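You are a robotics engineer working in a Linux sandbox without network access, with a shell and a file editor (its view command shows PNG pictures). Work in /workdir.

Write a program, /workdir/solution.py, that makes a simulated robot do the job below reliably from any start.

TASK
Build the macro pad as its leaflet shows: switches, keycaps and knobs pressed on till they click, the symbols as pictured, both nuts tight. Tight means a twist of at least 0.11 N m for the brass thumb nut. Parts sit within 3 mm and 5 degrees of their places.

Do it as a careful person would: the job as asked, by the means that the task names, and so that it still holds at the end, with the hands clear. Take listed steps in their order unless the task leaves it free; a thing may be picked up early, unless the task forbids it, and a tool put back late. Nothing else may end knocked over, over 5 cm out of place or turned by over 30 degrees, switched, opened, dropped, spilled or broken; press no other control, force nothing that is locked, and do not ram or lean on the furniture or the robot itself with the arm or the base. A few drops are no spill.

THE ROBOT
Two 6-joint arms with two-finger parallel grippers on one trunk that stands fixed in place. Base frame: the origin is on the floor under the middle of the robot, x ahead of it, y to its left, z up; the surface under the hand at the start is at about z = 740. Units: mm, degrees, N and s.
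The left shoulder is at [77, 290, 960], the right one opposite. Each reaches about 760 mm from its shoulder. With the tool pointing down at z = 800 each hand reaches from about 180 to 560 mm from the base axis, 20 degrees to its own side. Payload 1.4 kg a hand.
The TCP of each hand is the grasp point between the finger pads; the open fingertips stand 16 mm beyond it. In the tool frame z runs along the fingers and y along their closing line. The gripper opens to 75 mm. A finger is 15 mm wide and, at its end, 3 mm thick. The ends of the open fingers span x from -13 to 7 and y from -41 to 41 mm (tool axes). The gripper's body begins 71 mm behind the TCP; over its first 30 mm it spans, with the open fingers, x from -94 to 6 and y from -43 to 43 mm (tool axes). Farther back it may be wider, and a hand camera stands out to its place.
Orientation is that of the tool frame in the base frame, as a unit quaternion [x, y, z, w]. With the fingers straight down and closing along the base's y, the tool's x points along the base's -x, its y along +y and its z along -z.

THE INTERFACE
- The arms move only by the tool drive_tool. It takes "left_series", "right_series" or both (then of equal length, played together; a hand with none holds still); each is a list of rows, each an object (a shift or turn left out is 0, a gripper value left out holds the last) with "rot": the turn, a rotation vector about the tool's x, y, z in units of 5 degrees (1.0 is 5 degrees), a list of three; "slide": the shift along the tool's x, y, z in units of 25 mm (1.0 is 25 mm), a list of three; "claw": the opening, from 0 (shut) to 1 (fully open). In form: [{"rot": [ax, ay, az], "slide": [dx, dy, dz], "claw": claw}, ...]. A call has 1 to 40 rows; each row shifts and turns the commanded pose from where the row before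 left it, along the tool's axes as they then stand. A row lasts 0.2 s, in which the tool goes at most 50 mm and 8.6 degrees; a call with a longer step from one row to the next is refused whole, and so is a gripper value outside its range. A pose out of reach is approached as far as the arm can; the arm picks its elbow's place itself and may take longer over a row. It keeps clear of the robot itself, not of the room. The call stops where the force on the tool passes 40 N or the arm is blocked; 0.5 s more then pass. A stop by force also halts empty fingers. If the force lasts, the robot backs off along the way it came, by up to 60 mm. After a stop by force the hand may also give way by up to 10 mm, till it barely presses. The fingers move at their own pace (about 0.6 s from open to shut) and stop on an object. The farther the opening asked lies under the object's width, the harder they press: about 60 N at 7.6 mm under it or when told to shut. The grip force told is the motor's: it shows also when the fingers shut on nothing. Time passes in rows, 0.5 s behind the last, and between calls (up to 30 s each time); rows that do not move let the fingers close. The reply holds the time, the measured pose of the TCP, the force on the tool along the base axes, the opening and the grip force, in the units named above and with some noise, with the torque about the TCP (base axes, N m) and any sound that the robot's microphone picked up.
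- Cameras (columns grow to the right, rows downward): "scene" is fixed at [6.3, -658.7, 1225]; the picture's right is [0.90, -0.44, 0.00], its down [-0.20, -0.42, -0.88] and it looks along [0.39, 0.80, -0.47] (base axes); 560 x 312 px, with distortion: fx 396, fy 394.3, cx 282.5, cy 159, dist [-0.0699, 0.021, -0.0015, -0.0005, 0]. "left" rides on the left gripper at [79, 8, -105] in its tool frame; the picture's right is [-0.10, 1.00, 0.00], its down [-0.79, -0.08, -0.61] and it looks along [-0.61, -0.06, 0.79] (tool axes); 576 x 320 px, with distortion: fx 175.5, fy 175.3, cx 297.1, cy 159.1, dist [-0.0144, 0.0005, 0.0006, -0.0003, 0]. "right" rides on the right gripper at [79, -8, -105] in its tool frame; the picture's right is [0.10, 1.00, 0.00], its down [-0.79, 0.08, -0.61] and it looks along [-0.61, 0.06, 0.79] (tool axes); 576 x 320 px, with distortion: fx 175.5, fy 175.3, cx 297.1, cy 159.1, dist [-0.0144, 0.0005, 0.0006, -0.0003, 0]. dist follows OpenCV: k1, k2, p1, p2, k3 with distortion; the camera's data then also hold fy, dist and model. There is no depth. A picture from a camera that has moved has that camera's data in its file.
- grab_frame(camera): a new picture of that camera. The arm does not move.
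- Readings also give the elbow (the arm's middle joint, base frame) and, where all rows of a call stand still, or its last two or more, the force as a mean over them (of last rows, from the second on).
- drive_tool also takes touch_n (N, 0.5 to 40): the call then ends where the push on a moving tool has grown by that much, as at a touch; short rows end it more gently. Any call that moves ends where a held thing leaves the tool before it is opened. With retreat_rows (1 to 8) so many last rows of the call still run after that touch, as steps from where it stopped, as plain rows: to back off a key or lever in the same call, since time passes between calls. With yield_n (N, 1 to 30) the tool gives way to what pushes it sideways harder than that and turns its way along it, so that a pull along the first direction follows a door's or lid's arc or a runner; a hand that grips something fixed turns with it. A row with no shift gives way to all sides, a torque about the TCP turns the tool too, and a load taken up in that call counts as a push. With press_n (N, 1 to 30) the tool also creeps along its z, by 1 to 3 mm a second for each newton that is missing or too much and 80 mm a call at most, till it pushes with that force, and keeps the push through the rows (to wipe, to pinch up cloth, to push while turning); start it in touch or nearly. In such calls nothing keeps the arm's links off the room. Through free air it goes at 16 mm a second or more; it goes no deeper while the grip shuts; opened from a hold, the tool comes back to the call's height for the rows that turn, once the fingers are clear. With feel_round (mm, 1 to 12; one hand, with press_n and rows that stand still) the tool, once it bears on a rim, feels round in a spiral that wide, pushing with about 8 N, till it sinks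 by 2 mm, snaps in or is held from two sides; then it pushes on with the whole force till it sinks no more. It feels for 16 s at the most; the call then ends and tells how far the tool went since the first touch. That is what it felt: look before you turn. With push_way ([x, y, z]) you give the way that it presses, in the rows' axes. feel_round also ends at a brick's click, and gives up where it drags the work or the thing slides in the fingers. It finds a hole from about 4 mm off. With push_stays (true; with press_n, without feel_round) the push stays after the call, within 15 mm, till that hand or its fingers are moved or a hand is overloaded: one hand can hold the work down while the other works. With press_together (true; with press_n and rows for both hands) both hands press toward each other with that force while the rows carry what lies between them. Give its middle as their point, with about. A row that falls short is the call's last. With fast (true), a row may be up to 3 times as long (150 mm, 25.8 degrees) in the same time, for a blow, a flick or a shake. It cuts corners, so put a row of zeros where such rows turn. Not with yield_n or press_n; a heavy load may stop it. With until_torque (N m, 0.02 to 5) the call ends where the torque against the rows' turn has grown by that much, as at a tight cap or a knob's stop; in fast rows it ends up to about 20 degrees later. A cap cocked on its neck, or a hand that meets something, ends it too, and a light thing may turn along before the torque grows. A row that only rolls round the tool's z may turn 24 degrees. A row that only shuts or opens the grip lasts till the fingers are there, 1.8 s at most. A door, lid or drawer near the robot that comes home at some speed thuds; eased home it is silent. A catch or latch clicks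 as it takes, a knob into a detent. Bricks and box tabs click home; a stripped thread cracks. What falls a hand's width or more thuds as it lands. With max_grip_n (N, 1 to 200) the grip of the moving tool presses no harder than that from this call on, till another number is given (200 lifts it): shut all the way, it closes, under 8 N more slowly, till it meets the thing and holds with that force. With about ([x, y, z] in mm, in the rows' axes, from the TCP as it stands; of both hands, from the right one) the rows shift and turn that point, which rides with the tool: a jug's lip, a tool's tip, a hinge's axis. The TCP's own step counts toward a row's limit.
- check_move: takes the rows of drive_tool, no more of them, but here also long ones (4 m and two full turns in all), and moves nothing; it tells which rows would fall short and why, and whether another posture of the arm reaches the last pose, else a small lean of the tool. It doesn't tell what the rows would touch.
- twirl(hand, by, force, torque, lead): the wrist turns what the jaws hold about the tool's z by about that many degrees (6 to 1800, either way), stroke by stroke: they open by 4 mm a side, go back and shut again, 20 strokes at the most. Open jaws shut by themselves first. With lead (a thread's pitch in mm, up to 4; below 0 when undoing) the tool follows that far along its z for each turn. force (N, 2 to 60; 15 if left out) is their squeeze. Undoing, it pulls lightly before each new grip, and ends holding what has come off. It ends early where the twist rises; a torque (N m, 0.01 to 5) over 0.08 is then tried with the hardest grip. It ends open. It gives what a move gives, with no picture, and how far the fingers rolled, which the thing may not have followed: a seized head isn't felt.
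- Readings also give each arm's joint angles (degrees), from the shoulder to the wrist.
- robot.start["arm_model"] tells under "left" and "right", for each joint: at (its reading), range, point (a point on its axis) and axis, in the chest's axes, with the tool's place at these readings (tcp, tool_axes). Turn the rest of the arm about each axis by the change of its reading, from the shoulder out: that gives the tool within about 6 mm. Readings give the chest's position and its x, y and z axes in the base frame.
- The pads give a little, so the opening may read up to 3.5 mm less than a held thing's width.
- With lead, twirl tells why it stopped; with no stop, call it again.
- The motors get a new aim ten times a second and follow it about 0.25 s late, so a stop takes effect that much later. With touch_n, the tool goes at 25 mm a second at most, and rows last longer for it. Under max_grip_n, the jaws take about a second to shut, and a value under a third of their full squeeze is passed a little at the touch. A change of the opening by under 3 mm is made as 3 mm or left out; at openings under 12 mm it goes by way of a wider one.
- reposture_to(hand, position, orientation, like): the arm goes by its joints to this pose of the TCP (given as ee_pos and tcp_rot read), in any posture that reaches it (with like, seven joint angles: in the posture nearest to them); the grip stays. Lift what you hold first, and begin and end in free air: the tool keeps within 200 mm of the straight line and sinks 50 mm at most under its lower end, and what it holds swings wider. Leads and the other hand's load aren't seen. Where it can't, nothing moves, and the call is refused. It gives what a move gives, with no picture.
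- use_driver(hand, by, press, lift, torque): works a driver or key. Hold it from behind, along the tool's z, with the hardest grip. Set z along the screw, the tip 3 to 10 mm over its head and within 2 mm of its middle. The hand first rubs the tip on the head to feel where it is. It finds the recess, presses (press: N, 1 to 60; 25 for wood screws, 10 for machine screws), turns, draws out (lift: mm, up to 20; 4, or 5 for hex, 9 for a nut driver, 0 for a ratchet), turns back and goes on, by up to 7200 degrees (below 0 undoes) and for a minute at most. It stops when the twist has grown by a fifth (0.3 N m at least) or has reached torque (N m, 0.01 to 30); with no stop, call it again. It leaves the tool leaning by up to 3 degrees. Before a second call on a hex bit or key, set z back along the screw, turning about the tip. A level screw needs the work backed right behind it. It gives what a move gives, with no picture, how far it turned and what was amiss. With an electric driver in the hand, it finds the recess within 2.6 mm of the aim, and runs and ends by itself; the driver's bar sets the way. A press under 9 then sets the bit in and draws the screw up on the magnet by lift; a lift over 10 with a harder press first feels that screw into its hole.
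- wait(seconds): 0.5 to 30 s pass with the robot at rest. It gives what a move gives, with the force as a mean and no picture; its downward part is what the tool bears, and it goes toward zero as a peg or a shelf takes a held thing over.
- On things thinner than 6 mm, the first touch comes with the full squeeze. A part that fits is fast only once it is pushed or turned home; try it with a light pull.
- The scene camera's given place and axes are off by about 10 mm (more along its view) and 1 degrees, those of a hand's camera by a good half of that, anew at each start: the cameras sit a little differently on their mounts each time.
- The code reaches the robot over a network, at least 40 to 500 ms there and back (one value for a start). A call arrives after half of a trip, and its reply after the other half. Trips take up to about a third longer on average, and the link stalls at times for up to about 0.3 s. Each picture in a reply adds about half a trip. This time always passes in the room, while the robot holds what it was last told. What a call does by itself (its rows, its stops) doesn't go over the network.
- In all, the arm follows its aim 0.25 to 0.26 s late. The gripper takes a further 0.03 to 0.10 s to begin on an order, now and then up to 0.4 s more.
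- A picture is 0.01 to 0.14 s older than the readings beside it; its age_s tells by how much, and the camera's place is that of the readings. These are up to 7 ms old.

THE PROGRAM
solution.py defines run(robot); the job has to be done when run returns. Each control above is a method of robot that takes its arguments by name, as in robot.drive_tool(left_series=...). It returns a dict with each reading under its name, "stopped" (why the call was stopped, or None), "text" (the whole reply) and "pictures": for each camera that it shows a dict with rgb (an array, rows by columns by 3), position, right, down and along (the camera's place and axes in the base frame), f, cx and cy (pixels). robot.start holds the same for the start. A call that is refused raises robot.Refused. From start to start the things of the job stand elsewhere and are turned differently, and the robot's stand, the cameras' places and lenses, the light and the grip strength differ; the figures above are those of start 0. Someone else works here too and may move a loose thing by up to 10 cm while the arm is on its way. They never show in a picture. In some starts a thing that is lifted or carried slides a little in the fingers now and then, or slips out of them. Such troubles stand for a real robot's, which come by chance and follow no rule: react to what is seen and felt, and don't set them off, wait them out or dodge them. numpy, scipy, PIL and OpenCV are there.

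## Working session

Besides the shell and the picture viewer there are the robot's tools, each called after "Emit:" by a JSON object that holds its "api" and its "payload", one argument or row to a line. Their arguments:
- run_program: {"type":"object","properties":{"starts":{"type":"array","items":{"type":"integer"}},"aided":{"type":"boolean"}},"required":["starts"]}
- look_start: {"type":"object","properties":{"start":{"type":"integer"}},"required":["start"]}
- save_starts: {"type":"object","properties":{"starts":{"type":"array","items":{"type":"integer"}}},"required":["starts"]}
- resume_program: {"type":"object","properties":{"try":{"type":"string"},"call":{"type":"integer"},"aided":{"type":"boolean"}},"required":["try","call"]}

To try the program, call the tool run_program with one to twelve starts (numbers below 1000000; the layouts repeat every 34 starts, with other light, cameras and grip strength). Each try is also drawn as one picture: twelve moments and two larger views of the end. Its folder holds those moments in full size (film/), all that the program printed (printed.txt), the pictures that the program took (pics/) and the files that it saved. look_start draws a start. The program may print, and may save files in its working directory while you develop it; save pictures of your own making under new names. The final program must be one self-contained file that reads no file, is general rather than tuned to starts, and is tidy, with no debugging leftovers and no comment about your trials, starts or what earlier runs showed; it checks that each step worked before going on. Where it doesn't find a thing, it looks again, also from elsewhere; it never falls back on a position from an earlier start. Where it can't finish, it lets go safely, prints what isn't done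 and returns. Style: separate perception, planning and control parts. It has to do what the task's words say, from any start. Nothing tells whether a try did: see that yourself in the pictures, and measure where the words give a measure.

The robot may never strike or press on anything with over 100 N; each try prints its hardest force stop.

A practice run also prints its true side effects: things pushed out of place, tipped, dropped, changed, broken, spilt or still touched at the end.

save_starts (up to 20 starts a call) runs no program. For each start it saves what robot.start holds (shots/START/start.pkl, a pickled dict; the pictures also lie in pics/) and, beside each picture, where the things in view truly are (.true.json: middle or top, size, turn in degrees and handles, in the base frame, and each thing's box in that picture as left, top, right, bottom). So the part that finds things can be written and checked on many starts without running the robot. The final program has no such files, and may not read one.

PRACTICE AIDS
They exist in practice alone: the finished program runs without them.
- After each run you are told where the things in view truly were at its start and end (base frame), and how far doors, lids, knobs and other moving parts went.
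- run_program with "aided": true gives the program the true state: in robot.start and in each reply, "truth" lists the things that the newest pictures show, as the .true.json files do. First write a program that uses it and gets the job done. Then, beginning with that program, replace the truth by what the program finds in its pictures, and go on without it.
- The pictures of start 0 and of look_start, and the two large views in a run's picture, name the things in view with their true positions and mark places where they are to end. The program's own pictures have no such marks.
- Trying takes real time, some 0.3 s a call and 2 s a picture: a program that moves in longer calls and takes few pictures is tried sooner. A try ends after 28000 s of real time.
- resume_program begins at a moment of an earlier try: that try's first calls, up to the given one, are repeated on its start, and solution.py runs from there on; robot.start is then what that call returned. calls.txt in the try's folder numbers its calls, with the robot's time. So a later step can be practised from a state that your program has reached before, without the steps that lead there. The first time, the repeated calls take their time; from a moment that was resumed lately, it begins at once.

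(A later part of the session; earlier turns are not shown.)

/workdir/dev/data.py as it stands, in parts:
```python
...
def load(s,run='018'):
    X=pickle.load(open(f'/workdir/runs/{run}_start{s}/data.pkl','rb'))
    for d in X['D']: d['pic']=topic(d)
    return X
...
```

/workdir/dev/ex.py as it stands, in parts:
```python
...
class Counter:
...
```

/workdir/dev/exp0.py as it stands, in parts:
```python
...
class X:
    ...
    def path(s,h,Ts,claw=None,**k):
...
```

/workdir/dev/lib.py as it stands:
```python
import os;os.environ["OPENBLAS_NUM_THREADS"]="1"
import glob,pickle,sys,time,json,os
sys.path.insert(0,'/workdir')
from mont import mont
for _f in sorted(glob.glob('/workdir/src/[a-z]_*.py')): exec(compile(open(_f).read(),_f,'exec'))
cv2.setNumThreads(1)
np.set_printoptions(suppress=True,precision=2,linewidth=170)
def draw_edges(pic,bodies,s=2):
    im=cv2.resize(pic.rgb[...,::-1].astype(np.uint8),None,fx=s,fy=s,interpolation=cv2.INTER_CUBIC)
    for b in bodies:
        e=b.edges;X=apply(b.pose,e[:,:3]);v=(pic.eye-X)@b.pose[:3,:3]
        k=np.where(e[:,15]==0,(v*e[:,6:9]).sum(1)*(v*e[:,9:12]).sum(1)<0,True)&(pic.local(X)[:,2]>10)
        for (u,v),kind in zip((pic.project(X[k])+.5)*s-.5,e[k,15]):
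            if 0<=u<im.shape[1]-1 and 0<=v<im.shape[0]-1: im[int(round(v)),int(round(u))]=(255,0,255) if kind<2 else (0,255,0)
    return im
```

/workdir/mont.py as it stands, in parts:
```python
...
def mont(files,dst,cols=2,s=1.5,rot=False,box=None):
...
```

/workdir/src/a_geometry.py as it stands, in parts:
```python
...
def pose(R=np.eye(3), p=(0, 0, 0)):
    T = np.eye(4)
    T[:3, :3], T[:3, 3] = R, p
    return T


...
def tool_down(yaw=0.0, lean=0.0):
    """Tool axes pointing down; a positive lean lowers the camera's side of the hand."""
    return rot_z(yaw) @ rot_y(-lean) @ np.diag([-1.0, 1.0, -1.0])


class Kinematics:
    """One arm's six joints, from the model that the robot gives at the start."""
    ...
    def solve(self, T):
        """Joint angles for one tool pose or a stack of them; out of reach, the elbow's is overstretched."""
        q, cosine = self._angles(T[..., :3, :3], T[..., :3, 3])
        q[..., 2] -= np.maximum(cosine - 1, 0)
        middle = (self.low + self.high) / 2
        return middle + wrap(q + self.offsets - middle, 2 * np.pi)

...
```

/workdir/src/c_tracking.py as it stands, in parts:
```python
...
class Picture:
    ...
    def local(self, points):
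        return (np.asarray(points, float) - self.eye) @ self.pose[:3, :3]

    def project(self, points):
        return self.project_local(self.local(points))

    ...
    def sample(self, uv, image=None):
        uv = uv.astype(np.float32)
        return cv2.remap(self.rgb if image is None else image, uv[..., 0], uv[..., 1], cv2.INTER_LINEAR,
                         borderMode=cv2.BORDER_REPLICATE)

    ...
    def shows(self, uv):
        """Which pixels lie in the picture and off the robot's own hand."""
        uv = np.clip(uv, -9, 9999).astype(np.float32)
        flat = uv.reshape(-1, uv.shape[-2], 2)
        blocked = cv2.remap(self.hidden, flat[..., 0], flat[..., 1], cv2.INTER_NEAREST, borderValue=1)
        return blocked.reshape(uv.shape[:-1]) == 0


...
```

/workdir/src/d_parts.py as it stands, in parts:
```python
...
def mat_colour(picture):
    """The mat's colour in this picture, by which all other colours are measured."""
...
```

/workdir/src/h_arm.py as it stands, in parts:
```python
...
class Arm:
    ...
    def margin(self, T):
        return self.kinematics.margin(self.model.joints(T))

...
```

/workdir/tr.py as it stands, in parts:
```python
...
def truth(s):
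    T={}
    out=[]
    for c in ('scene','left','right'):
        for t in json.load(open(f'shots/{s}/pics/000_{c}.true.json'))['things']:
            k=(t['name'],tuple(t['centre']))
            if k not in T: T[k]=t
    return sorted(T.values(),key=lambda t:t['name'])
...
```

```bash
cd /workdir; cut -c1-330 runs/019_start29/printed.txt | head -12; echo; cut -c1-330 runs/019_start22/printed.txt | head -30; ls runs/019_start29 runs/019_start29/film | head -60
```

```text
picked brass thumb nut [160. 215.  -5.] hold [ 1.85  0.   15.25] [ 1.91  0.01 15.25] [ 1.71  0.01 15.35] [-0.19 -0.01  0.09  0.    0.98 -0.  ] 190 438 17.2 17.2 []
checkpoint hover 24
(0, 0) before [ 1.71 -1.26  2.48] [-0.43  0.26  0.04 -0.09] touch [ 1.21 -1.22 -3.59] 1.9 press [ 0.11 -0.76 -8.08] [0.8  0.18 0.07 0.14] 1.6 (array([ 66., 112.,  28.]), 90) [55.62 -0.23]
(0, 0) before [ 0.1  -0.65  2.84] [-0.07  0.25  0.04 -0.07] touch [ 0.49 -0.84 -3.19] 1.2 press [-0.83  0.03 -8.5 ] [0.1  0.07 0.05 0.23] 0.7 (array([ 66., 112.,  28.]), 90) [55.66 -0.19]
(0, 0) before [-0.07  0.33  2.48] [-0.39 -0.04 -0.01  0.04] touch [ 0.1   0.38 -2.65] 1.7 press [-1.45  1.21 -7.2 ] [-0.21 -0.32 -0.03  0.05] 1.4 (array([ 66., 112.,  28.]), 90) [55.66 -0.18]
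(0.7, 0) before [0.97 0.19 2.49] [-0.56  0.02 -0.03  0.06] touch [ 0.3   0.59 -4.26] 1.7 press [ 0.65  0.51 -7.4 ] [ 1.16 -0.37 -0.    0.07] 1.9 (array([ 66., 112.,  28.]), 90) [55.63 -0.2 ]
(-0.7, 0) before [-0.49  0.44  2.28] [-0.04  0.06  0.01  0.15] touch [-1.2   0.74 -4.73] 0.6 press [-2.06  1.29 -8.76] [-0.34 -0.09 -0.02 -0.01] 1.4 (array([ 66., 112.,  28.]), 90) [55.66 -0.15]
(1.4, 0) before [ 1.01 -0.28  3.36] [-1.14  0.16 -0.01  0.08] touch [ 0.01  0.39 -2.99] 1.2 press [-1.47  1.23 -8.78] [-0.74 -0.37 -0.05  0.01] 1.1 (array([ 66., 112.,  28.]), 90) [55.66 -0.15]
(-1.4, 0) before [-0.76  0.83  3.52] [0.06 0.03 0.02 0.15] touch [-2.23  1.53 -4.26] 0.3 press [-3.82  2.32 -8.75] [-0.03  0.05  0.   -0.02] 0.8 (array([ 66., 112.,  28.]), 90) [55.68 -0.21]
(2.1, 0) before [ 1.92 -0.56  3.22] [-0.44  0.16  0.01 -0.04] touch [ 2.43 -0.72 -1.85] 1.2 press [-0.2   0.66 -8.22] [ 0.66 -0.26 -0.02 -0.04] 1.9 (array([ 66., 112.,  28.]), 90) [55.63 -0.22]
(-2.1, 0) before [-2.1   0.01  2.28] [-0.03  0.38  0.    0.21] touch [-3.1   0.19 -4.55] 1.1 press [-4.28  0.84 -8.72] [-0.92  0.14  0.04  0.3 ] 2.5 (array([ 66., 112.,  28.]), 90) [55.73 -0.2 ]
(0, 0.7) before [0.22 0.24 3.42] [-0.2   0.1   0.06 -0.15] touch [-0.09  0.69 -1.49] 1.1 press [-1.84  1.67 -7.01] [-0.4  -0.4   0.   -0.16] 0.7 (array([ 66., 112.,  28.]), 90) [55.69 -0.19]

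picked key switch [-28. 200.   8.] hold [ 0.66  0.   13.64] [ 0.32 -0.15 13.64] [ 0.1  -0.16 13.66] [-0.22 -0.01  0.02  0.   -1.34 -0.  ] 434 507 15.0 15.0 []
checkpoint hover 28
(0, 0) before [-0.41 -0.77  2.69] [ 0.09  0.2  -0.1   0.86] touch [ 1.66 -3.02 -0.32] 6.0 press [ 1.68 -3.09 -0.68] [-0.36  0.15  0.03  0.81] 4.5 (array([57., 61., 28.]), 0) [55.32  0.25]
(0, 0) before [-0.22 -0.37  2.09] [-0.35  0.12 -0.02  0.93] touch [ 0.76 -0.66 -0.95] 1.8 press [ 1.01 -0.67 -1.14] [-0.44 -0.09 -0.08  1.18] 4.5 (array([56., 63., 28.]), 2) [55.49  0.31]
(0, 0) before [0.22 0.28 2.15] [-0.53 -0.1  -0.01  0.73] touch [ 0.27 -0.17 -1.79] 1.5 press [-0.55 -0.4  -4.85] [-0.78 -0.09  0.07 -0.1 ] 2.2 (array([55., 63., 24.]), 1) [55.48  0.26]
(0.7, 0) before [ 1.02 -0.35  3.76] [-0.64 -0.11  0.    0.71] touch [ 1.12 -0.42 -1.17] 3.7 press [ 1.11 -0.39 -1.25] [-0.48 -0.12 -0.03  1.24] 3.3 (array([56., 63., 28.]), 2) [55.46  0.24]
(-0.7, 0) before [0.17 0.4  2.88] [-0.65 -0.13  0.03  0.58] touch [-0.16  0.89 -0.95] -0.2 press [-0.15  0.83 -1.  ] [-0.73 -0.1   0.04 -0.02] 2.9 (array([55., 64., 28.]), 2) [55.5   0.19]
(1.4, 0) before [ 1.09 -0.18  2.97] [-0.67 -0.04  0.03  0.44] touch [ 1.89 -0.21 -1.23] 3.3 press [ 2.05 -0.27 -1.36] [-0.58 -0.12  0.01  1.04] 4.1 (array([57., 63., 28.]), 2) [55.56  0.3 ]
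(-1.4, 0) before [-1.43  0.11  2.28] [-0.7  -0.07  0.02  0.51] touch [-0.28 -0.06 -1.92] 1.6 press [-0.44 -0.46 -4.91] [-0.84 -0.14  0.04 -0.32] 2.4 (array([55., 63., 24.]), 2) [55.43  0.17]
(2.1, 0) before [-0.42  0.03  1.95] [-0.71 -0.08  0.03  0.51] touch [-0.43 -0.38 -4.68] 1.9 press [-0.41 -0.61 -4.7 ] [-0.84 -0.09 -0.   -0.38] 3.2 (array([55., 63., 25.]), 1) [55.38  0.24]
(-2.1, 0) before [-2.41  1.11  3.67] [-0.69 -0.08 -0.01  0.64] touch [-2.17  1.19 -1.16] 2.1 press [-2.22  0.98 -1.28] [-0.76 -0.03 -0.   -0.06] 5.2 (array([53., 65., 28.]), 0) [55.51  0.29]
(0, 0.7) before [-0.58  0.8   2.79] [-0.72 -0.04 -0.02  0.58] touch [ 0.21  0.02 -1.93] 1.5 press [-0.58 -0.33 -4.14] [-0.84 -0.    0.02  0.1 ] 1.8 (array([55., 63., 25.]), 1) [55.57  0.28]
(0, -0.7) before [-0.91 -1.09  2.92] [-0.78 -0.01 -0.02  0.52] touch [-0.51 -0.71 -3.01] 1.5 press [-0.49 -0.92 -4.85] [-0.95 -0.1   0.02  0.26] 2.7 (array([55., 63., 25.]), 0) [55.51  0.24]
(0, 1.4) before [-0.25  1.2   3.31] [-0.76  0.05  0.02  1.4 ] touch [ 0.78  0.56 -1.49] 0.3 press [ 0.99  0.67 -1.58] [-0.96  0.02 -0.06  0.47] 4.9 (array([56., 64., 28.]), 0) [55.48  0.14]
(0, -1.4) before [ 0.14 -2.18  3.48] [-1.01  0.05 -0.04  0.53] touch [ 0.17 -2.26 -1.72] 1.9 press [ 0.12 -2.26 -1.8 ] [-0.98  0.05  0.07  1.64] 4.3 (array([55., 62., 28.]), 1) [55.5   0.23]
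(0, 2.1) before [-0.06  1.76  2.12] [-0.99  0.06 -0.04  0.78] touch [ 1.14  0.79 -1.62] 1.8 press [ 1.4   1.03 -1.92] [-1.17  0.04  0.01  0.27] 4.7 (array([57., 65., 28.]), 0) [55.46  0.46]
(0, -2.1) before [-0.29 -2.27  2.91] [-1.12  0.05  0.    1.18] touch [ 0.97 -3.01 -1.88] 3.1 press [ 1.19 -2.92 -2.01] [-1.15  0.05 -0.04  0.89] 4.8 (array([56., 61., 28.]), 0) [55.51  0.35]
(1, 1) before [1.6  0.89 4.44] [-1.21  0.06 -0.1   0.47] touch [ 1.55  0.66 -1.93] 2.5 press [ 1.59  0.68 -1.95] [-1.23 -0.02 -0.03  0.34] 3.9 (array([57., 65., 28.]), 0) [55.44  0.45]
(-1, 1) before [-0.66  0.69  3.26] [-1.19  0.04 -0.08  0.67] touch [ 0.24  0.16 -2.72] 1.6 press [-0.15 -0.31 -5.02] [-1.36  0.04 -0.   -0.07] 2.2 (array([55., 63., 25.]), 0) [55.52  0.34]
(1, -1) before [ 0.87 -1.02  2.74] [-1.27 -0.01 -0.01  0.47] touch [ 2.28 -1.69 -1.96] 3.6 press [ 2.32 -1.73 -2.06] [-1.22 -0.05 -0.02  0.97] 5.5 (array([58., 62., 28.]), 0) [55.46  0.35]
(-1, -1) before [-1.3  -0.86  3.3 ] [-1.28 -0.01  0.09  1.17] touch [-1.39 -0.72 -2.01] 3.1 press [-1.45 -0.76 -2.02] [-1.06  0.03 -0.1   1.37] 5.2 (array([54., 63., 28.]), 0) [55.65  0.22]
runs/019_start29:
calls.txt
film
film.png
hover.ck
p0.pk
p0.png
p1.pk
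p1.png
p10.pk
p10.png
p11.pk
p11.png
p12.pk
p12.png
p13.pk
p13.png
p14.pk
p14.png
p15.pk
p15.png
p16.pk
p16.png
p17.pk
p17.png
p18.pk
p18.png
p2.pk
p2.png
p3.pk
p3.png
p4.pk
p4.png
p5.pk
p5.png
p6.pk
p6.png
p7.pk
p7.png
p8.pk
p8.png
p9.pk
p9.png
pics
printed.txt
solution.py

runs/019_start29/film:
00_0s.png
01_28s.png
02_53s.png
03_81s.png
04_106s.png
05_134s.png
06_168s.png
07_209s.png
08_259s.png
09_340s.png
10_421s.png
11_503s.png
```

View /workdir/start0/pics/000_scene.png

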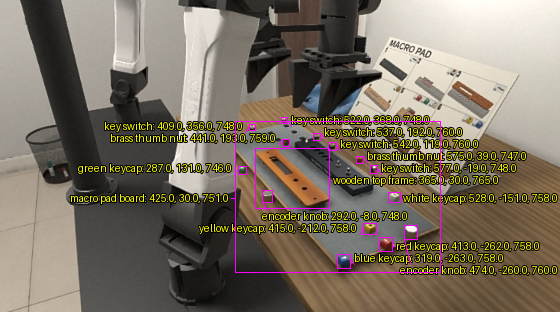

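View /workdir/start0/pics/000_left.png

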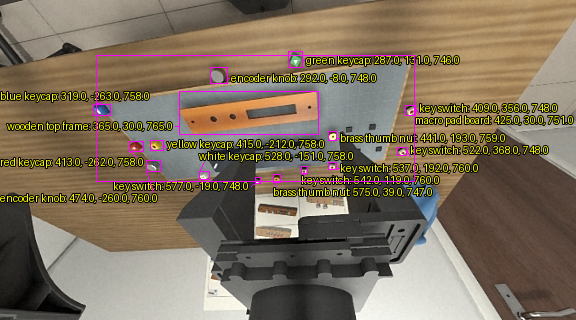

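```bash
cd /workdir; cat runs/019_start29/calls.txt | sed -n 18,45p | cut -c1-260; ls runs/019_start29/pics | head -30; cat mont.py
```

```text
18 34.8 s drive_tool
19 35.3 s grab_frame
20 37.7 s drive_tool
21 38.1 s grab_frame
22 40.2 s drive_tool
23 40.6 s grab_frame
24 44.6 s drive_tool
25 45.9 s drive_tool
26 47.1 s drive_tool
27 48.2 s drive_tool
28 49.4 s drive_tool
29 50.5 s drive_tool
30 53.0 s drive_tool
31 53.4 s grab_frame
32 55.0 s drive_tool
33 55.4 s grab_frame
34 56.1 s grab_frame
35 58.8 s drive_tool
36 59.9 s drive_tool
37 60.4 s grab_frame
38 62.1 s drive_tool
39 62.5 s grab_frame
40 64.8 s drive_tool
41 66.2 s drive_tool
42 67.3 s drive_tool
43 68.5 s drive_tool
44 69.6 s drive_tool
45 70.8 s drive_tool
000_left.json
000_left.png
000_right.json
000_right.png
000_scene.json
000_scene.png
004_left.json
004_left.png
006_left.json
006_left.png
009_left.json
009_left.png
012_left.json
012_left.png
014_left.json
014_left.png
024_left.json
024_left.png
026_left.json
026_left.png
029_left.json
029_left.png
039_left.json
039_left.png
041_left.json
041_left.png
042_left.json
042_left.png
046_left.json
046_left.png
import sys,cv2,numpy as np
def mont(files,dst,cols=2,s=1.5,rot=False,box=None):
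    ims=[]
    for f in files:
        im=cv2.imread(f) if isinstance(f,str) else f
        if box: im=im[box[1]:box[3],box[0]:box[2]]
        if rot: im=im[::-1,::-1]
        im=cv2.resize(im,None,fx=s,fy=s,interpolation=cv2.INTER_CUBIC)
        if isinstance(f,str): cv2.putText(im,f.split('/')[-1][:-4],(3,14),0,0.5,(255,0,255),1)
        ims.append(im)
    h=max(i.shape[0] for i in ims);w=max(i.shape[1] for i in ims)
    ims=[np.pad(i,((0,h-i.shape[0]),(0,w-i.shape[1]),(0,0))) for i in ims]
    while len(ims)%cols: ims.append(ims[0]*0)
    cv2.imwrite(dst,np.vstack([np.hstack(ims[i:i+cols]) for i in range(0,len(ims),cols)]))
if __name__=='__main__':
    a=sys.argv
    mont(a[4:],'v/a.png',int(a[1]),float(a[2]),a[3]=='r')
```

```bash
cd /workdir; ls runs/019_start29/pics/*_left.png | sed -n 8,20p; python3 -c "
from mont import mont
import glob
f=sorted(glob.glob('runs/019_start29/pics/*_left.png'))[7:16]
mont(f,'v/a.png',3,3,True,(220,110,380,240))
"
```

```text
runs/019_start29/pics/026_left.png
runs/019_start29/pics/029_left.png
runs/019_start29/pics/039_left.png
runs/019_start29/pics/041_left.png
runs/019_start29/pics/042_left.png
runs/019_start29/pics/046_left.png
runs/019_start29/pics/048_left.png
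runs/019_start29/pics/061_left.png
runs/019_start29/pics/069_left.png
runs/019_start29/pics/070_left.png
runs/019_start29/pics/074_left.png
runs/019_start29/pics/076_left.png
runs/019_start29/pics/089_left.png
```

View /workdir/v/a.png

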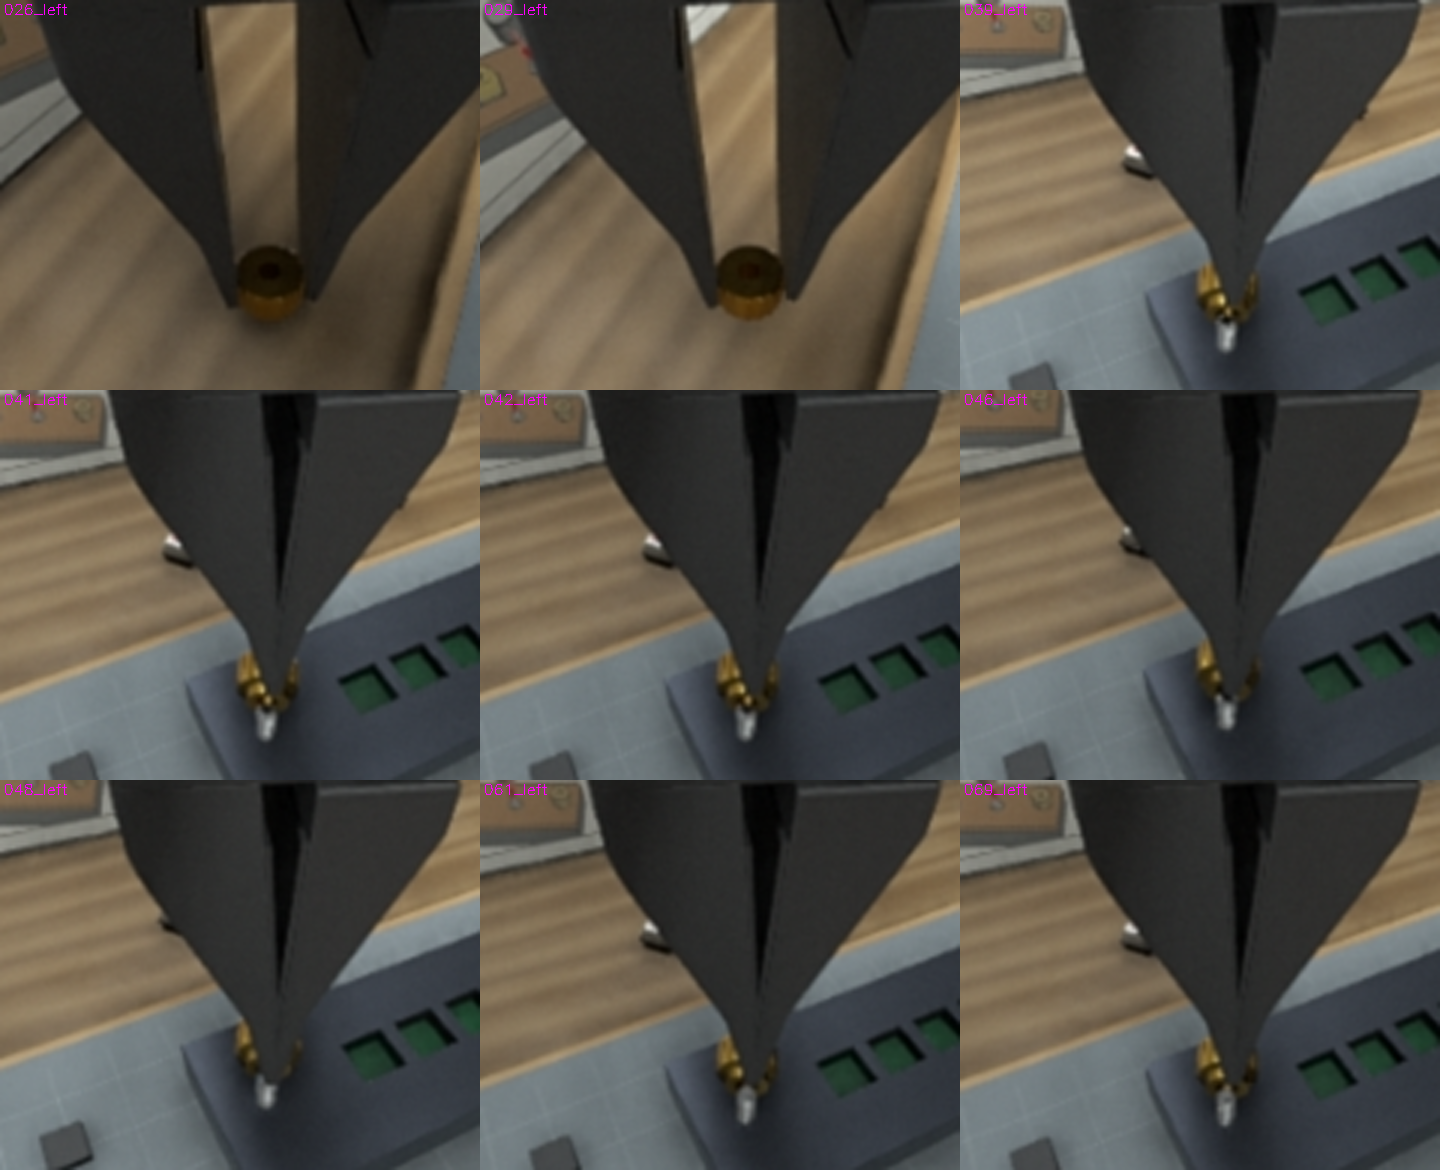

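```bash
cd /workdir; cat tr.py; ls shots | tr '\n' ' '; cat > dev/reach.py <<'E'
from lib import *
for s in range(34):
    st=pickle.load(open(f'/workdir/shots/{s}/start.pkl','rb'))
    tr=json.load(open(f'/workdir/shots/{s}/pics/000_scene.true.json'))
    tr=tr if isinstance(tr,list) else tr[list(tr)[0]]
    fr=[t for t in tr if 'frame' in t['name']][0]
    b=np.array(fr['centre'])+[60,0,-13]
    K=[Kinematics(st,h) for h in HANDS]
    def m(k,y,z,yaw,lean):
        R=tool_down(yaw,lean);return min(k.margin(k.solve(pose(R,b+[55,y,19+z+h]-R@[1.5,0,16]))) for h in (0,15))
    out=[]
    for y,z,yaws in [(SOCKETS_Y[0],14,(-90,90)),(SOCKETS_Y[4],14,(-90,90)),(-35,25,range(-180,180,15)),(-75,25,range(-180,180,15)),(118,24,range(-180,180,15)),(-118,24,range(-180,180,15))]:
        out.append('/'.join('%3d'%max(m(k,y,z,yaw,0) for yaw in yaws) for k in K))
    print(s,b,fr.get('yaw'),np.array(st['chest position']),' '.join(out))
E
cd dev; python3 reach.py
```

```text
import json,sys,glob
def truth(s):
    T={}
    out=[]
    for c in ('scene','left','right'):
        for t in json.load(open(f'shots/{s}/pics/000_{c}.true.json'))['things']:
            k=(t['name'],tuple(t['centre']))
            if k not in T: T[k]=t
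    return sorted(T.values(),key=lambda t:t['name'])
if __name__=='__main__':
    for s in sys.argv[1:]:
        print('--',s)
        print('; '.join(f"{t['name'].replace('keycap','K').replace('key switch','SW').replace('brass thumb ','').replace('encoder ','').replace('macro pad ','').replace('wooden top ','')} {[int(x) for x in t['centre']]} y{int(t['yaw'])}"+(f" T{t['tilt']}" if t['tilt'] else '') for t in truth(s)))
0 1 10 11 12 13 14 15 16 17 18 19 2 20 21 22 23 24 25 26 27 28 29 3 30 31 32 33 34 35 4 5 6 7 8 9 Traceback (most recent call last):
  File "/workdir/dev/reach.py", line 6, in <module>
    fr=[t for t in tr if 'frame' in t['name']][0]
                   ^^
TypeError: 'float' object is not iterable
```

```bash
cd /workdir/dev; sed -i "s/^    tr=tr if.*/    tr=tr['things']/" reach.py; python3 reach.py; cd ..; python3 tr.py 0 1 2 3 5 6 | cut -c1-900
```

```text
0 [425.  30. 752.] -90.0 [  0.    0.1 960. ]  24/-25   4/ -6  11/ 14  -3/ 19  29/-33 -17/ 25
1 [425. -70. 752.] -90.0 [ -0.   0. 960.]  -1/ -4 -11/ 17 -23/ 27 -33/ 28  20/ -3 -46/ 31
2 [ 425. -120.  752.] -90.0 [  0.1   0.  959.9]  -6/  6 -25/ 25 -36/ 29 -49/ 32  12/ 13 -65/ 32
3 [475.  30. 752.] -90.0 [  0.1  -0.2 960.1]  11/-43   3/-22 -13/-11 -21/  3  21/-49 -33/ 13
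4 [475. -20. 752.] -90.0 [  0.1   0.1 959.9]   5/-29 -17/-11 -24/  7 -35/ 14  14/-34 -46/ 20
5 [375.  80. 752.] -90.0 [ -0.   -0.1 959.9]  37/-25  30/-14  29/ 17  25/ 23  37/-36  19/ 28
6 [375. -20. 752.] -90.0 [ -0.1  -0.1 960. ]  28/-12  12/ 20  16/ 30   2/ 33  33/  0 -18/ 35
7 [425. -20. 752.] -90.0 [  0.1   0.2 960.2]  17/ -8  -4/ -1  -8/ 20 -20/ 26  26/-20 -31/ 28
8 [425. -70. 752.] -90.0 [ -0.    0.1 959.8]  -1/ -4 -11/ 17 -23/ 27 -32/ 28  20/ -3 -46/ 31
9 [425. -20. 752.] -90.0 [ -0.   -0.1 960.1]  16/ -9  -4/ -1  -8/ 20 -20/ 26  26/-20 -30/ 28
10 [475.  30. 752.] -90.0 [ -0.1   0.1 960. ]  11/-43   3/-22 -14/-11 -21/  3  21/-48 -33/ 13
11 [375.  30. 752.] -90.0 [ -0.   -0.1 959.8]  33/-16  24/-10  23/ 25  18/ 29  36/-21   3/ 33
12 [375.  30. 752.] -90.0 [  0.   0. 960.]  33/-16  24/-10  23/ 25  18/ 29  36/-21   3/ 33
13 [425.  30. 752.] -90.0 [  0.1   0.  959.9]  24/-25   5/ -6  11/ 14  -3/ 19  29/-33 -17/ 25
14 [425. -70. 752.] -90.0 [ -0.2  -0.1 960. ]  -1/ -4 -11/ 17 -23/ 27 -33/ 28  20/ -3 -47/ 31
15 [375.  80. 752.] -90.0 [  0.2   0.  960.1]  37/-24  31/-14  29/ 18  25/ 23  37/-36  19/ 28
16 [425. -70. 752.] -90.0 [  0.    0.1 959.9]  -1/ -4 -11/ 17 -23/ 27 -33/ 28  20/ -3 -46/ 31
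17 [375. -20. 752.] -90.0 [  0.2  -0.  959.9]  28/-12  12/ 20  16/ 30   2/ 33  33/  0 -18/ 35
18 [525. -20. 752.] -90.0 [ -0.1   0.1 960.2] -23/-49 -38/-32 -41/-18 -52/-14 -13/-52 -64/  0
19 [475. -70. 752.] -90.0 [  0.    0.1 960.2] -12/-17 -29/  5 -36/ 15 -48/ 21   4/-22 -62/ 22
20 [375.  30. 752.] -90.0 [  0.   -0.1 960. ]  33/-16  24/-10  23/ 25  18/ 29  36/-21   3/ 33
21 [475.  80. 752.] -90.0 [  0.1  -0.1 960. ]  17/-59   8/-35   3/-21 -11/-14  22/-66 -19/  3
22 [425.  30. 752.] -90.0 [  0.    0.  959.9]  24/-25   4/ -6  11/ 14  -3/ 19  29/-33 -17/ 25
23 [425.  30. 752.] -90.0 [ -0.1   0.1 960.1]  24/-25   4/ -6  11/ 14  -3/ 19  29/-33 -17/ 25
24 [475. -70. 752.] -90.0 [ -0.    0.1 960. ] -12/-17 -29/  5 -36/ 15 -48/ 21   4/-22 -62/ 22
25 [475.  30. 752.] -90.0 [  0.1   0.2 960.1]  11/-43   3/-22 -14/-11 -21/  3  21/-48 -33/ 13
26 [425. -70. 752.] -90.0 [ -0.    0.1 959.7]  -1/ -4 -11/ 17 -23/ 27 -33/ 28  20/ -3 -47/ 31
27 [475.  80. 752.] -90.0 [  0.    0.1 960. ]  17/-59   8/-35   3/-21 -11/-14  22/-66 -19/  3
28 [475. 130. 752.] -90.0 [  0.1   0.1 959.8]  22/-78  13/-50  14/-35   6/-24  25/-69 -11/-15
29 [375. -20. 752.] -90.0 [ -0.1   0.  960. ]  28/-12  12/ 20  16/ 30   1/ 33  33/  0 -18/ 35
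30 [375. -20. 752.] -90.0 [ -0.1  -0.  960. ]  28/-12  12/ 20  16/ 30   1/ 33  33/  0 -18/ 35
31 [375.  30. 752.] -90.0 [  0.   -0.1 960.1]  33/-16  24/-10  23/ 25  18/ 29  36/-21   3/ 33
32 [375. -20. 752.] -90.0 [ -0.1   0.1 960.1]  28/-12  12/ 20  16/ 30   1/ 33  33/  0 -18/ 35
33 [425. -20. 752.] -90.0 [ -0.    0.  959.8]  16/ -9  -4/ -1  -8/ 20 -20/ 26  26/-20 -30/ 28
-- 0
blue K [319, -263, 758] y172; nut [575, 39, 747] y72; nut [441, 193, 759] y86; knob [292, -8, 748] y4; knob [474, -260, 760] y-106; green K [287, 131, 746] y-126; SW [409, 356, 748] y29; SW [577, -19, 748] y-131 T79; SW [542, 119, 760] y-9; SW [537, 192, 760] y-103; SW [522, 368, 748] y133; board [425, 30, 751] y-90; red K [413, -262, 758] y-76; white K [528, -151, 758] y97; frame [365, 30, 765] y-90; yellow K [415, -212, 758] y95
-- 1
blue K [412, -363, 758] y-8; nut [288, 49, 748] y-86 T90; nut [287, 113, 747] y12; knob [585, -63, 748] y-78; knob [291, -349, 748] y-39; green K [312, -104, 758] y-5; SW [473, 144, 760] y-72; SW [534, 113, 760] y178; SW [430, 96, 760] y94; SW [276, -11, 748] y-95; SW [462, 283, 748] y-139; board [425, -70, 751] y-90; red K [586, -400, 746] y-94; white K [588, -117, 746] y-128; frame [365, -70, 765] y-90; yellow K [624, -294, 746] y17
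-- 2
blue K [481, -447, 746] y39; nut [287, -194, 747] y84; nut [586, 70, 747] y-65; knob [295, -281, 751] y-88 T86; knob [447, -350, 760] y-11; green K [427, -308, 758] y-116; SW [554, 155, 748] y178 T79; SW [415, 42, 760] y57; SW [598, -158, 748] y-117; SW [363, 57, 760] y-73; SW [408, 177, 760] y150; board [425, -120, 751] y-90; red K [628, -379, 746] y160; white K [265, -101, 746] y-113; frame [365, -120, 765] y-90; yellow K [282, -420, 746] y-120
-- 3
blue K [589, -264, 758] y142; nut [628, 24, 747] y-111; nut [336, 0, 747] y164; knob [621, -17, 748] y13; knob [356, -192, 760] y-95; green K [306, -96, 746] y-90; SW [367, 190, 760] y-59; SW [319, 165, 748] y88; SW [616, 208, 747] y-78 T105; SW [385, 348, 748] y159; SW [366, 49, 760] y173; board [475, 30, 751] y-90; red K [324, -281, 746] y7; white K [583, -91, 758] y48; frame [415, 30, 765] y-90; yellow K [531, -266, 758] y-42
-- 5
blue K [585, -156, 746] y-26; nut [457, 429, 747] y116; nut [275, 321, 759] y29; knob [520, -68, 748] y-23; knob [293, -268, 748] y122; green K [211, -48, 746] y-105; SW [516, 91, 748] y136; SW [249, 404, 748] y141; SW [236, 159, 748] y167; SW [465, 305, 762] y-121 T30; SW [420, 397, 748] y33; board [375, 80, 751] y-90; red K [626, -166, 746] y-59; white K [220, 17, 746] y14; frame [315, 80, 765] y-90; yellow K [345, -180, 758] y101
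-- 6
blue K [250, -347, 746] y-94; nut [466, 303, 747] y150; nut [218, 244, 747] y69; knob [525, -45, 748] y-39; knob [538, -319, 748] y143; green K [506, -162, 752] y134 T33; SW [536, -123, 748] y8; SW [516, 21, 748] y-179; SW [348, 139, 760] y-141; SW [231, 173, 748] y13; SW [443, 350, 748] y10; board [375, -20, 751] y-90; red K [219, -264, 746] y65 T180; white K [540, -203, 746] y-102; frame [315, -20, 765] y-90; yellow K [575, -378, 746] y170
```

```bash
cd /workdir; cat > dev/reach.py <<'E'
from lib import *
done=set()
for s in range(34):
    st=pickle.load(open(f'/workdir/shots/{s}/start.pkl','rb'))
    tr=json.load(open(f'/workdir/shots/{s}/pics/000_scene.true.json'))['things']
    fr=[t for t in tr if 'frame' in t['name']][0]
    b=np.array(fr['centre'])+[60,0,-13]
    if tuple(b) in done: continue
    done.add(tuple(b))
    K=[Kinematics(st,h) for h in HANDS]
    def m(k,y,z,yaw,lean):
        R=tool_down(yaw,lean);return min(k.margin(k.solve(pose(R,b+[55,y,19+z+h]-R@[1.5,0,16]))) for h in (0,15))
    out=[]
    for y,z,yaws in [(SOCKETS_Y[0],14,(-90,90)),(SOCKETS_Y[2],14,(-90,90)),(SOCKETS_Y[4],14,(-90,90)),(0,10,(-90,90)),(-35,25,range(-180,180,15)),(-75,25,range(-180,180,15)),(118,24,range(-180,180,15)),(-118,24,range(-180,180,15))]:
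        o=[]
        for k in K:
            r=next(((yaw,lean) for lean in (0,5,-5,10,-10,15,-15,20,-20,30,-30,40) for yaw in yaws if m(k,y,z,yaw,lean)>5),None)
            o.append('%4d,%3d'%r if r and len(yaws)==2 else '%3d'%r[1] if r else '  --    ' if len(yaws)==2 else ' --')
        out.append('/'.join(o))
    print('%2d'%s,b[:2],' | '.join(out))
print(np.degrees(K[0].low),np.degrees(K[0].high),np.degrees(K[1].low),np.degrees(K[1].high))
E
cd dev; python3 reach.py
```

```text
 0 [425.  30.]  -90,  0/  90, 40 |  -90,  0/  90, 30 |  -90,  5/  90, 20 |  -90,  5/  90, 15 |   0/  0 |  -5/  0 |   0/ 40 | -20/  0
 1 [425. -70.]  -90, 10/  90, 15 |  -90, 15/  90,  5 |  -90, 30/  90,  0 |  -90, 30/  90,  0 |  30/  0 |  40/  0 |   0/-10 |  40/  0
 2 [ 425. -120.]  -90, 20/  90,  0 |  -90, 30/  90,  0 |  -90, 40/ -90,  0 |  -90, 40/ -90,  0 |  40/  0 |  40/  0 |   0/  0 |  --/  0
 3 [475.  30.]   90,  0/  --     |   90,  0/  90, 40 |   90,-10/  90, 40 |   90,-10/  90, 40 | -15/-10 |  30/ -5 |   0/ 40 |  30/  0
 4 [475. -20.]   90,  0/  90, 40 |   90,-15/  90, 30 |  -90, 30/ -90,-20 |  -90, 30/ -90,-15 |  30/  0 |  40/  0 |   0/ 40 |  40/  0
 5 [375.  80.]  -90,  0/  90, 40 |  -90,  0/  90, 30 |  -90,  0/  90, 15 |  -90,  0/  90, 15 |   0/  0 |   0/  0 |   0/ 40 |   0/  0
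 6 [375. -20.]  -90,  0/  90, 10 |  -90,  0/  90,  5 |  -90,  0/  90,  0 |  -90,  0/  90,  0 |   0/  0 |  -5/  0 |   0/ -5 |  30/  0
 7 [425. -20.]  -90,  0/  90, 30 |  -90,  5/  90, 15 |  -90, 15/  90, 10 |  -90, 15/  90,  5 | -10/  0 |  30/  0 |   0/ 30 |  30/  0
11 [375.  30.]  -90,  0/  90, 20 |  -90,  0/  90, 15 |  -90,  0/  90,  5 |  -90,  0/  90,  5 |   0/  0 |   0/  0 |   0/ 30 |  -5/  0
18 [525. -20.]   90,-30/  --     |   --    /  --     |   --    /  --     |   --    /  --     |  40/ 30 |  40/ 20 | -15/ -- |  --/ -5
19 [475. -70.]   90,-20/  90, 30 |  -90, 40/ -90,-15 |  -90, 40/ -90,  0 |  -90, 40/ -90,  0 |  40/  0 |  40/  0 |  -5/ 30 |  --/  0
21 [475.  80.]  -90,  0/  --     |  -90,  0/  --     |   90,  0/  --     |   90,  0/  --     |  -5/ 30 | -10/-15 |   0/ -- |  30/-10
28 [475. 130.]  -90,  0/  --     |  -90,  0/  --     |  -90,  0/  --     |  -90,  0/  --     |   0/ 40 |   0/ 30 |   0/ -- | -10/ 20
[-148.  -88.    2.  -88.    2. -118.] [173. 118. 175.  88. 178. 118.] [-148.  -88.    2.  -88.    2. -118.] [173. 118. 175.  88. 178. 118.]
```

```bash
cd /workdir; cat dev/data.py; cat > dev/top.py <<'E'
from data import *
D=load(7)
print(len(D),[ (d.tag if hasattr(d,'tag') else d['tag']) for d in D][:24] if isinstance(D,list) else type(D))
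E
cd dev; python3 top.py; sed -n 1,40p ../runs/018_start7/solution.py
```

```text
from ex import *
def load(s,run='018'):
    X=pickle.load(open(f'/workdir/runs/{run}_start{s}/data.pkl','rb'))
    for d in X['D']: d['pic']=topic(d)
    return X
def topic(d):
    p=Picture.__new__(Picture);p.rgb=d['rgb'].astype(np.float32);p.height,p.width=p.rgb.shape[:2];p.K,p.dist,p.pose=d['K'],d['dist'],d['pose']
    p.hidden=np.unpackbits(d['hidden'])[:p.height*p.width].reshape(p.height,p.width);p.located=d['located'];return p
STARTS=[7,10,26,2,13,31,8,20,5,18]
def crop(p,P,mm=17,size=150,label=''):
    uv=p.project(P);r=mm*p.K[0,0]/p.local(P)[2]
    u,v=np.meshgrid(np.linspace(-r,r,size)+uv[0],np.linspace(-r,r,size)+uv[1])
    im=cv2.remap(p.rgb.astype(np.uint8),u.astype(np.float32),v.astype(np.float32),cv2.INTER_CUBIC)[...,::-1].copy()
    im=np.clip(im*min(2.5,110/np.median(p.rgb)),0,255).astype(np.uint8)
    cv2.putText(im,label,(2,10),0,0.35,(255,0,255),1);return im
def views_of(X,t,tags=('close',),maxd=200,own=False):
    out=[]
    for d in X['D']:
        p=d['pic']
        if d['tag'] not in tags or not d['located']: continue
        if own and not np.array_equal(d['part']['p'],t['p']): continue
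        if not any(u['name']==t['name'] and np.linalg.norm(u['p']-t['p'])<2 for u in d['truth']): continue
        l=p.local(t['p'])
        if np.linalg.norm(l)>maxd or l[2]<50 or (p.eye-t['p'])[2]<.45*np.linalg.norm(l): continue
        if p.shows(p.project(t['p']+corners((-10,)*3,(10,)*3))[None]).all(): out.append(p)
    return out
def kind_of(t): return [k for k in KINDS if k.name in t['name']][0]
def show(p,k,T,size=110):
    P=Patch(p,T[:3,3]);g,st=P.explain(k,T);f=lambda im:cv2.resize(np.clip(np.moveaxis(im,0,-1)*100,0,255).astype(np.uint8)[...,::-1],(size,size),interpolation=cv2.INTER_CUBIC)
    return [f(P._cut(np.zeros((1,2)))[0]),f(P.draw(k,T,st[0]))]
6 <class 'dict'>
import sys; sys.path.insert(0,'/workdir/dev')
from ex import *
def run(robot):
    robot=Counter(robot);c=begin(robot);D=[]
    parts=[dict(t,p=np.array(t['centre'])-c.origin) for t in robot.start['truth'] if any(k in t['name'] for k in HALF)]
    t0=time.process_time()
    for a in c.arms:
        park(c,c.other(a));calibrate(c,a);n=0
        for x in (-150,0,140):
            for y in ((70,200,330) if x else (330,200,70)):
                P=(x,a.side*y,0);n+=1
                for lean in (5,15,25,35):
                    T=view_pose(a,P,250,azimuth(a,P)+25*(-1)**n,lean)
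                    if a.margin(T)>8: break
                try: a.travel(a.within_reach(T));keep(c,a,'survey',D)
                except Trouble as e: print('survey',P,e)
        for y in (110,):
            T=pose(tool_down(0,35),(40,a.side*y+30,200))
            try: a.travel(a.within_reach(T));keep(c,a,'leaflet',D)
            except Trouble as e: print('leaf',e)
        for t in parts:
            if (t['p'][1]+c.origin[1]>0)!=(a.side>0): continue
            for dy,lean0,d in ((0,20,150),(70,5,160),(-70,5,160)):
                for lean in (lean0,20,30,40):
                    T=view_pose(a,t['p'],d,azimuth(a,t['p'])+dy,lean);T=raised(T,max(0,35-apply(T,(0,0,16))[2]))
                    if a.margin(T)>6: break
                else: continue
                H=apply(T,np.vstack(hand_hulls(75)))
                if (H[:,0]-.45*(H[:,2]+12)>190)[np.abs(H[:,1]-30)<260].any(): continue
                try: a.travel(T,height=60);keep(c,a,'close',D,part=t)
                except Trouble as e: print(t['name'],e)
    pickle.dump(dict(D=D,origin=c.origin,case=c.case.pose,frame=c.frame.pose,parts=parts,mounts=[a.model.mount for a in c.arms]),open('data.pkl','wb'))
    print(len(D),'lost',[d['tag'] for d in D if not d['located']],'cpu',time.process_time()-t0)
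```

```bash
cd /workdir; cat > dev/top.py <<'E'
from data import *
def rect(p,z,s=1.5):
    x,y=np.meshgrid(np.arange(280,-230,-1/s),np.arange(420,-420,-1/s),indexing='ij')
    P=np.stack([x,y,np.full_like(x,z)],-1);uv=p.project(P);ok=p.shows(uv)&(p.local(P)[...,2]>20)
    return p.sample(uv)/mat_colour(p),ok,np.linalg.norm(P-p.eye,axis=-1)
X=load(int(sys.argv[1]));R=[rect(d['pic'],float(sys.argv[2])) for d in X['D'] if d['tag']=='survey']
W=np.array([ok/d**6 for _,ok,d in R]);im=(np.array([r[0] for r in R])*W[...,None]).sum(0)/(W.sum(0)[...,None]+1e-30)
im=np.clip(im*120,0,255).astype(np.uint8)[...,::-1].copy()
for x in range(-200,280,40): cv2.putText(im,str(x),(0,int((280-x)*1.5)+4),0,.4,(255,0,255),1)
for y in range(-400,420,40): cv2.putText(im,str(y),(int((420-y)*1.5)-10,12),0,.4,(255,0,255),1)
cv2.imwrite('../v/a.png',im)
E
cd dev; python3 top.py 31 8
```

```text
(no output)
```

View /workdir/v/a.png

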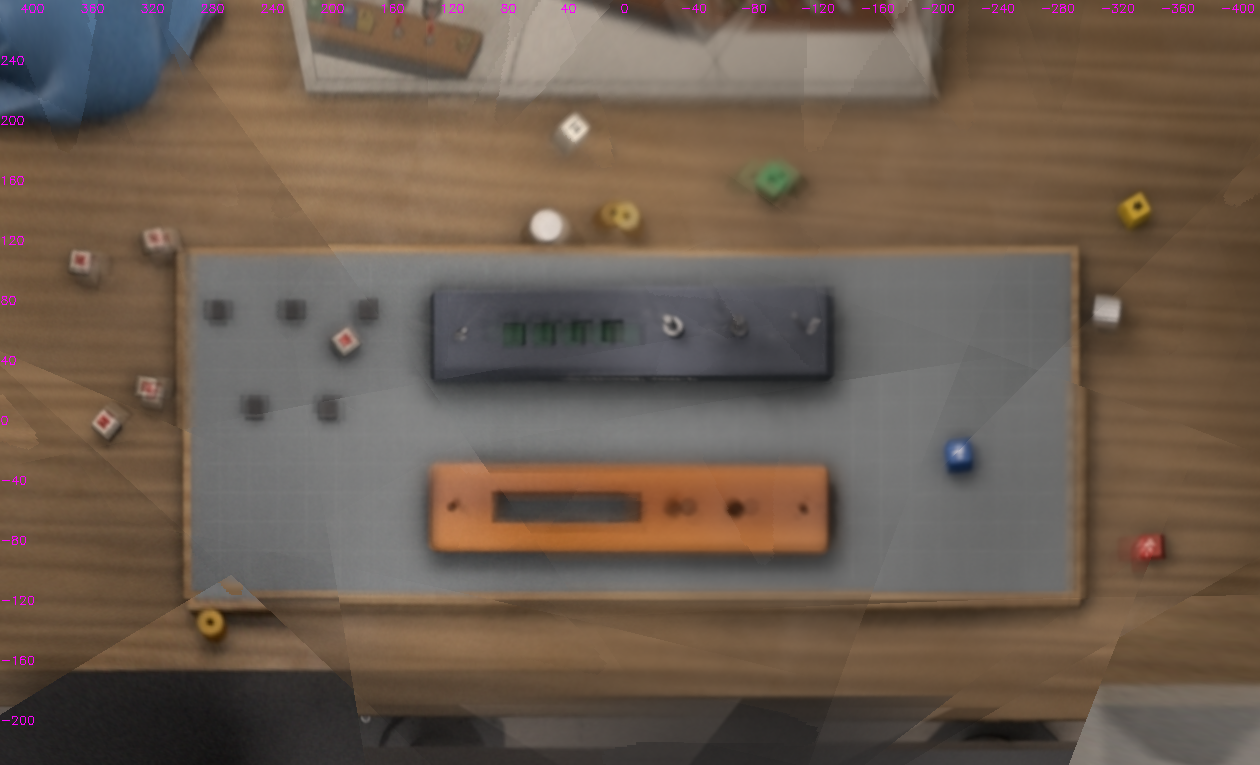

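```bash
cd /workdir; cat > dev/clut.py <<'E'
import sys;sys.path.insert(0,'/workdir')
from tr import truth
import numpy as np,collections
C=collections.Counter();P=[]
for s in range(34):
    T=truth(s);b=np.array([t for t in T if 'frame' in t['name']][0]['centre'])+[60,0,-13]
    parts=[t for t in T if any(k in t['name'] for k in('switch','keycap','nut','knob'))]
    P+=[np.r_[np.array(t['centre'])-b,t['centre'][:2]] for t in parts]
    o=[t for t in T if t not in parts and not any(k in t['name'] for k in('frame','board'))]
    print(s,len(parts),'; '.join(f"{t['name']} {(np.array(t['centre'])-b).astype(int)} {[int(x) for x in t['size']]} y{int(t['yaw'])}" for t in o if 'leaflet' not in t['name']),[ (np.array(t['centre'])-b).astype(int)[:2].tolist()+[int(t['yaw'])] for t in o if 'leaflet' in t['name']])
P=np.array(P);print(P.min(0),P.max(0),np.percentile(P,[2,98],axis=0))
E
python3 dev/clut.py
```

```text
0 14  []
1 14  []
2 14  []
3 14  []
4 14  []
5 14  []
6 14  []
7 14  []
8 14  []
9 14  []
10 14  []
11 14  []
12 14  []
13 14  []
14 14  []
15 14  []
16 14  []
17 14  []
18 14  []
19 14  []
20 14  []
21 14  []
22 14  []
23 14  []
24 14  []
25 14  []
26 14  []
27 14  []
28 14  []
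29 14 macro pad case [55  0 18] [266, 56, 37] y-90 []
30 14  []
31 14  []
32 14  []
33 14  []
[-170. -366.   -6.  206. -447.] [251. 374.  12. 701. 441.] [[-163.5 -347.    -6.   222.5 -394. ]
 [ 196.5  354.5    8.   635.5  390. ]]
```

```bash
cd /workdir; python3 -c "
from mont import mont
import cv2
mont([cv2.imread(f'shots/{s}/pics/000_scene.png')[20:312,200:560] for s in range(0,20)],'v/a.png',5,0.85)
"
```

```text
(no output)
```

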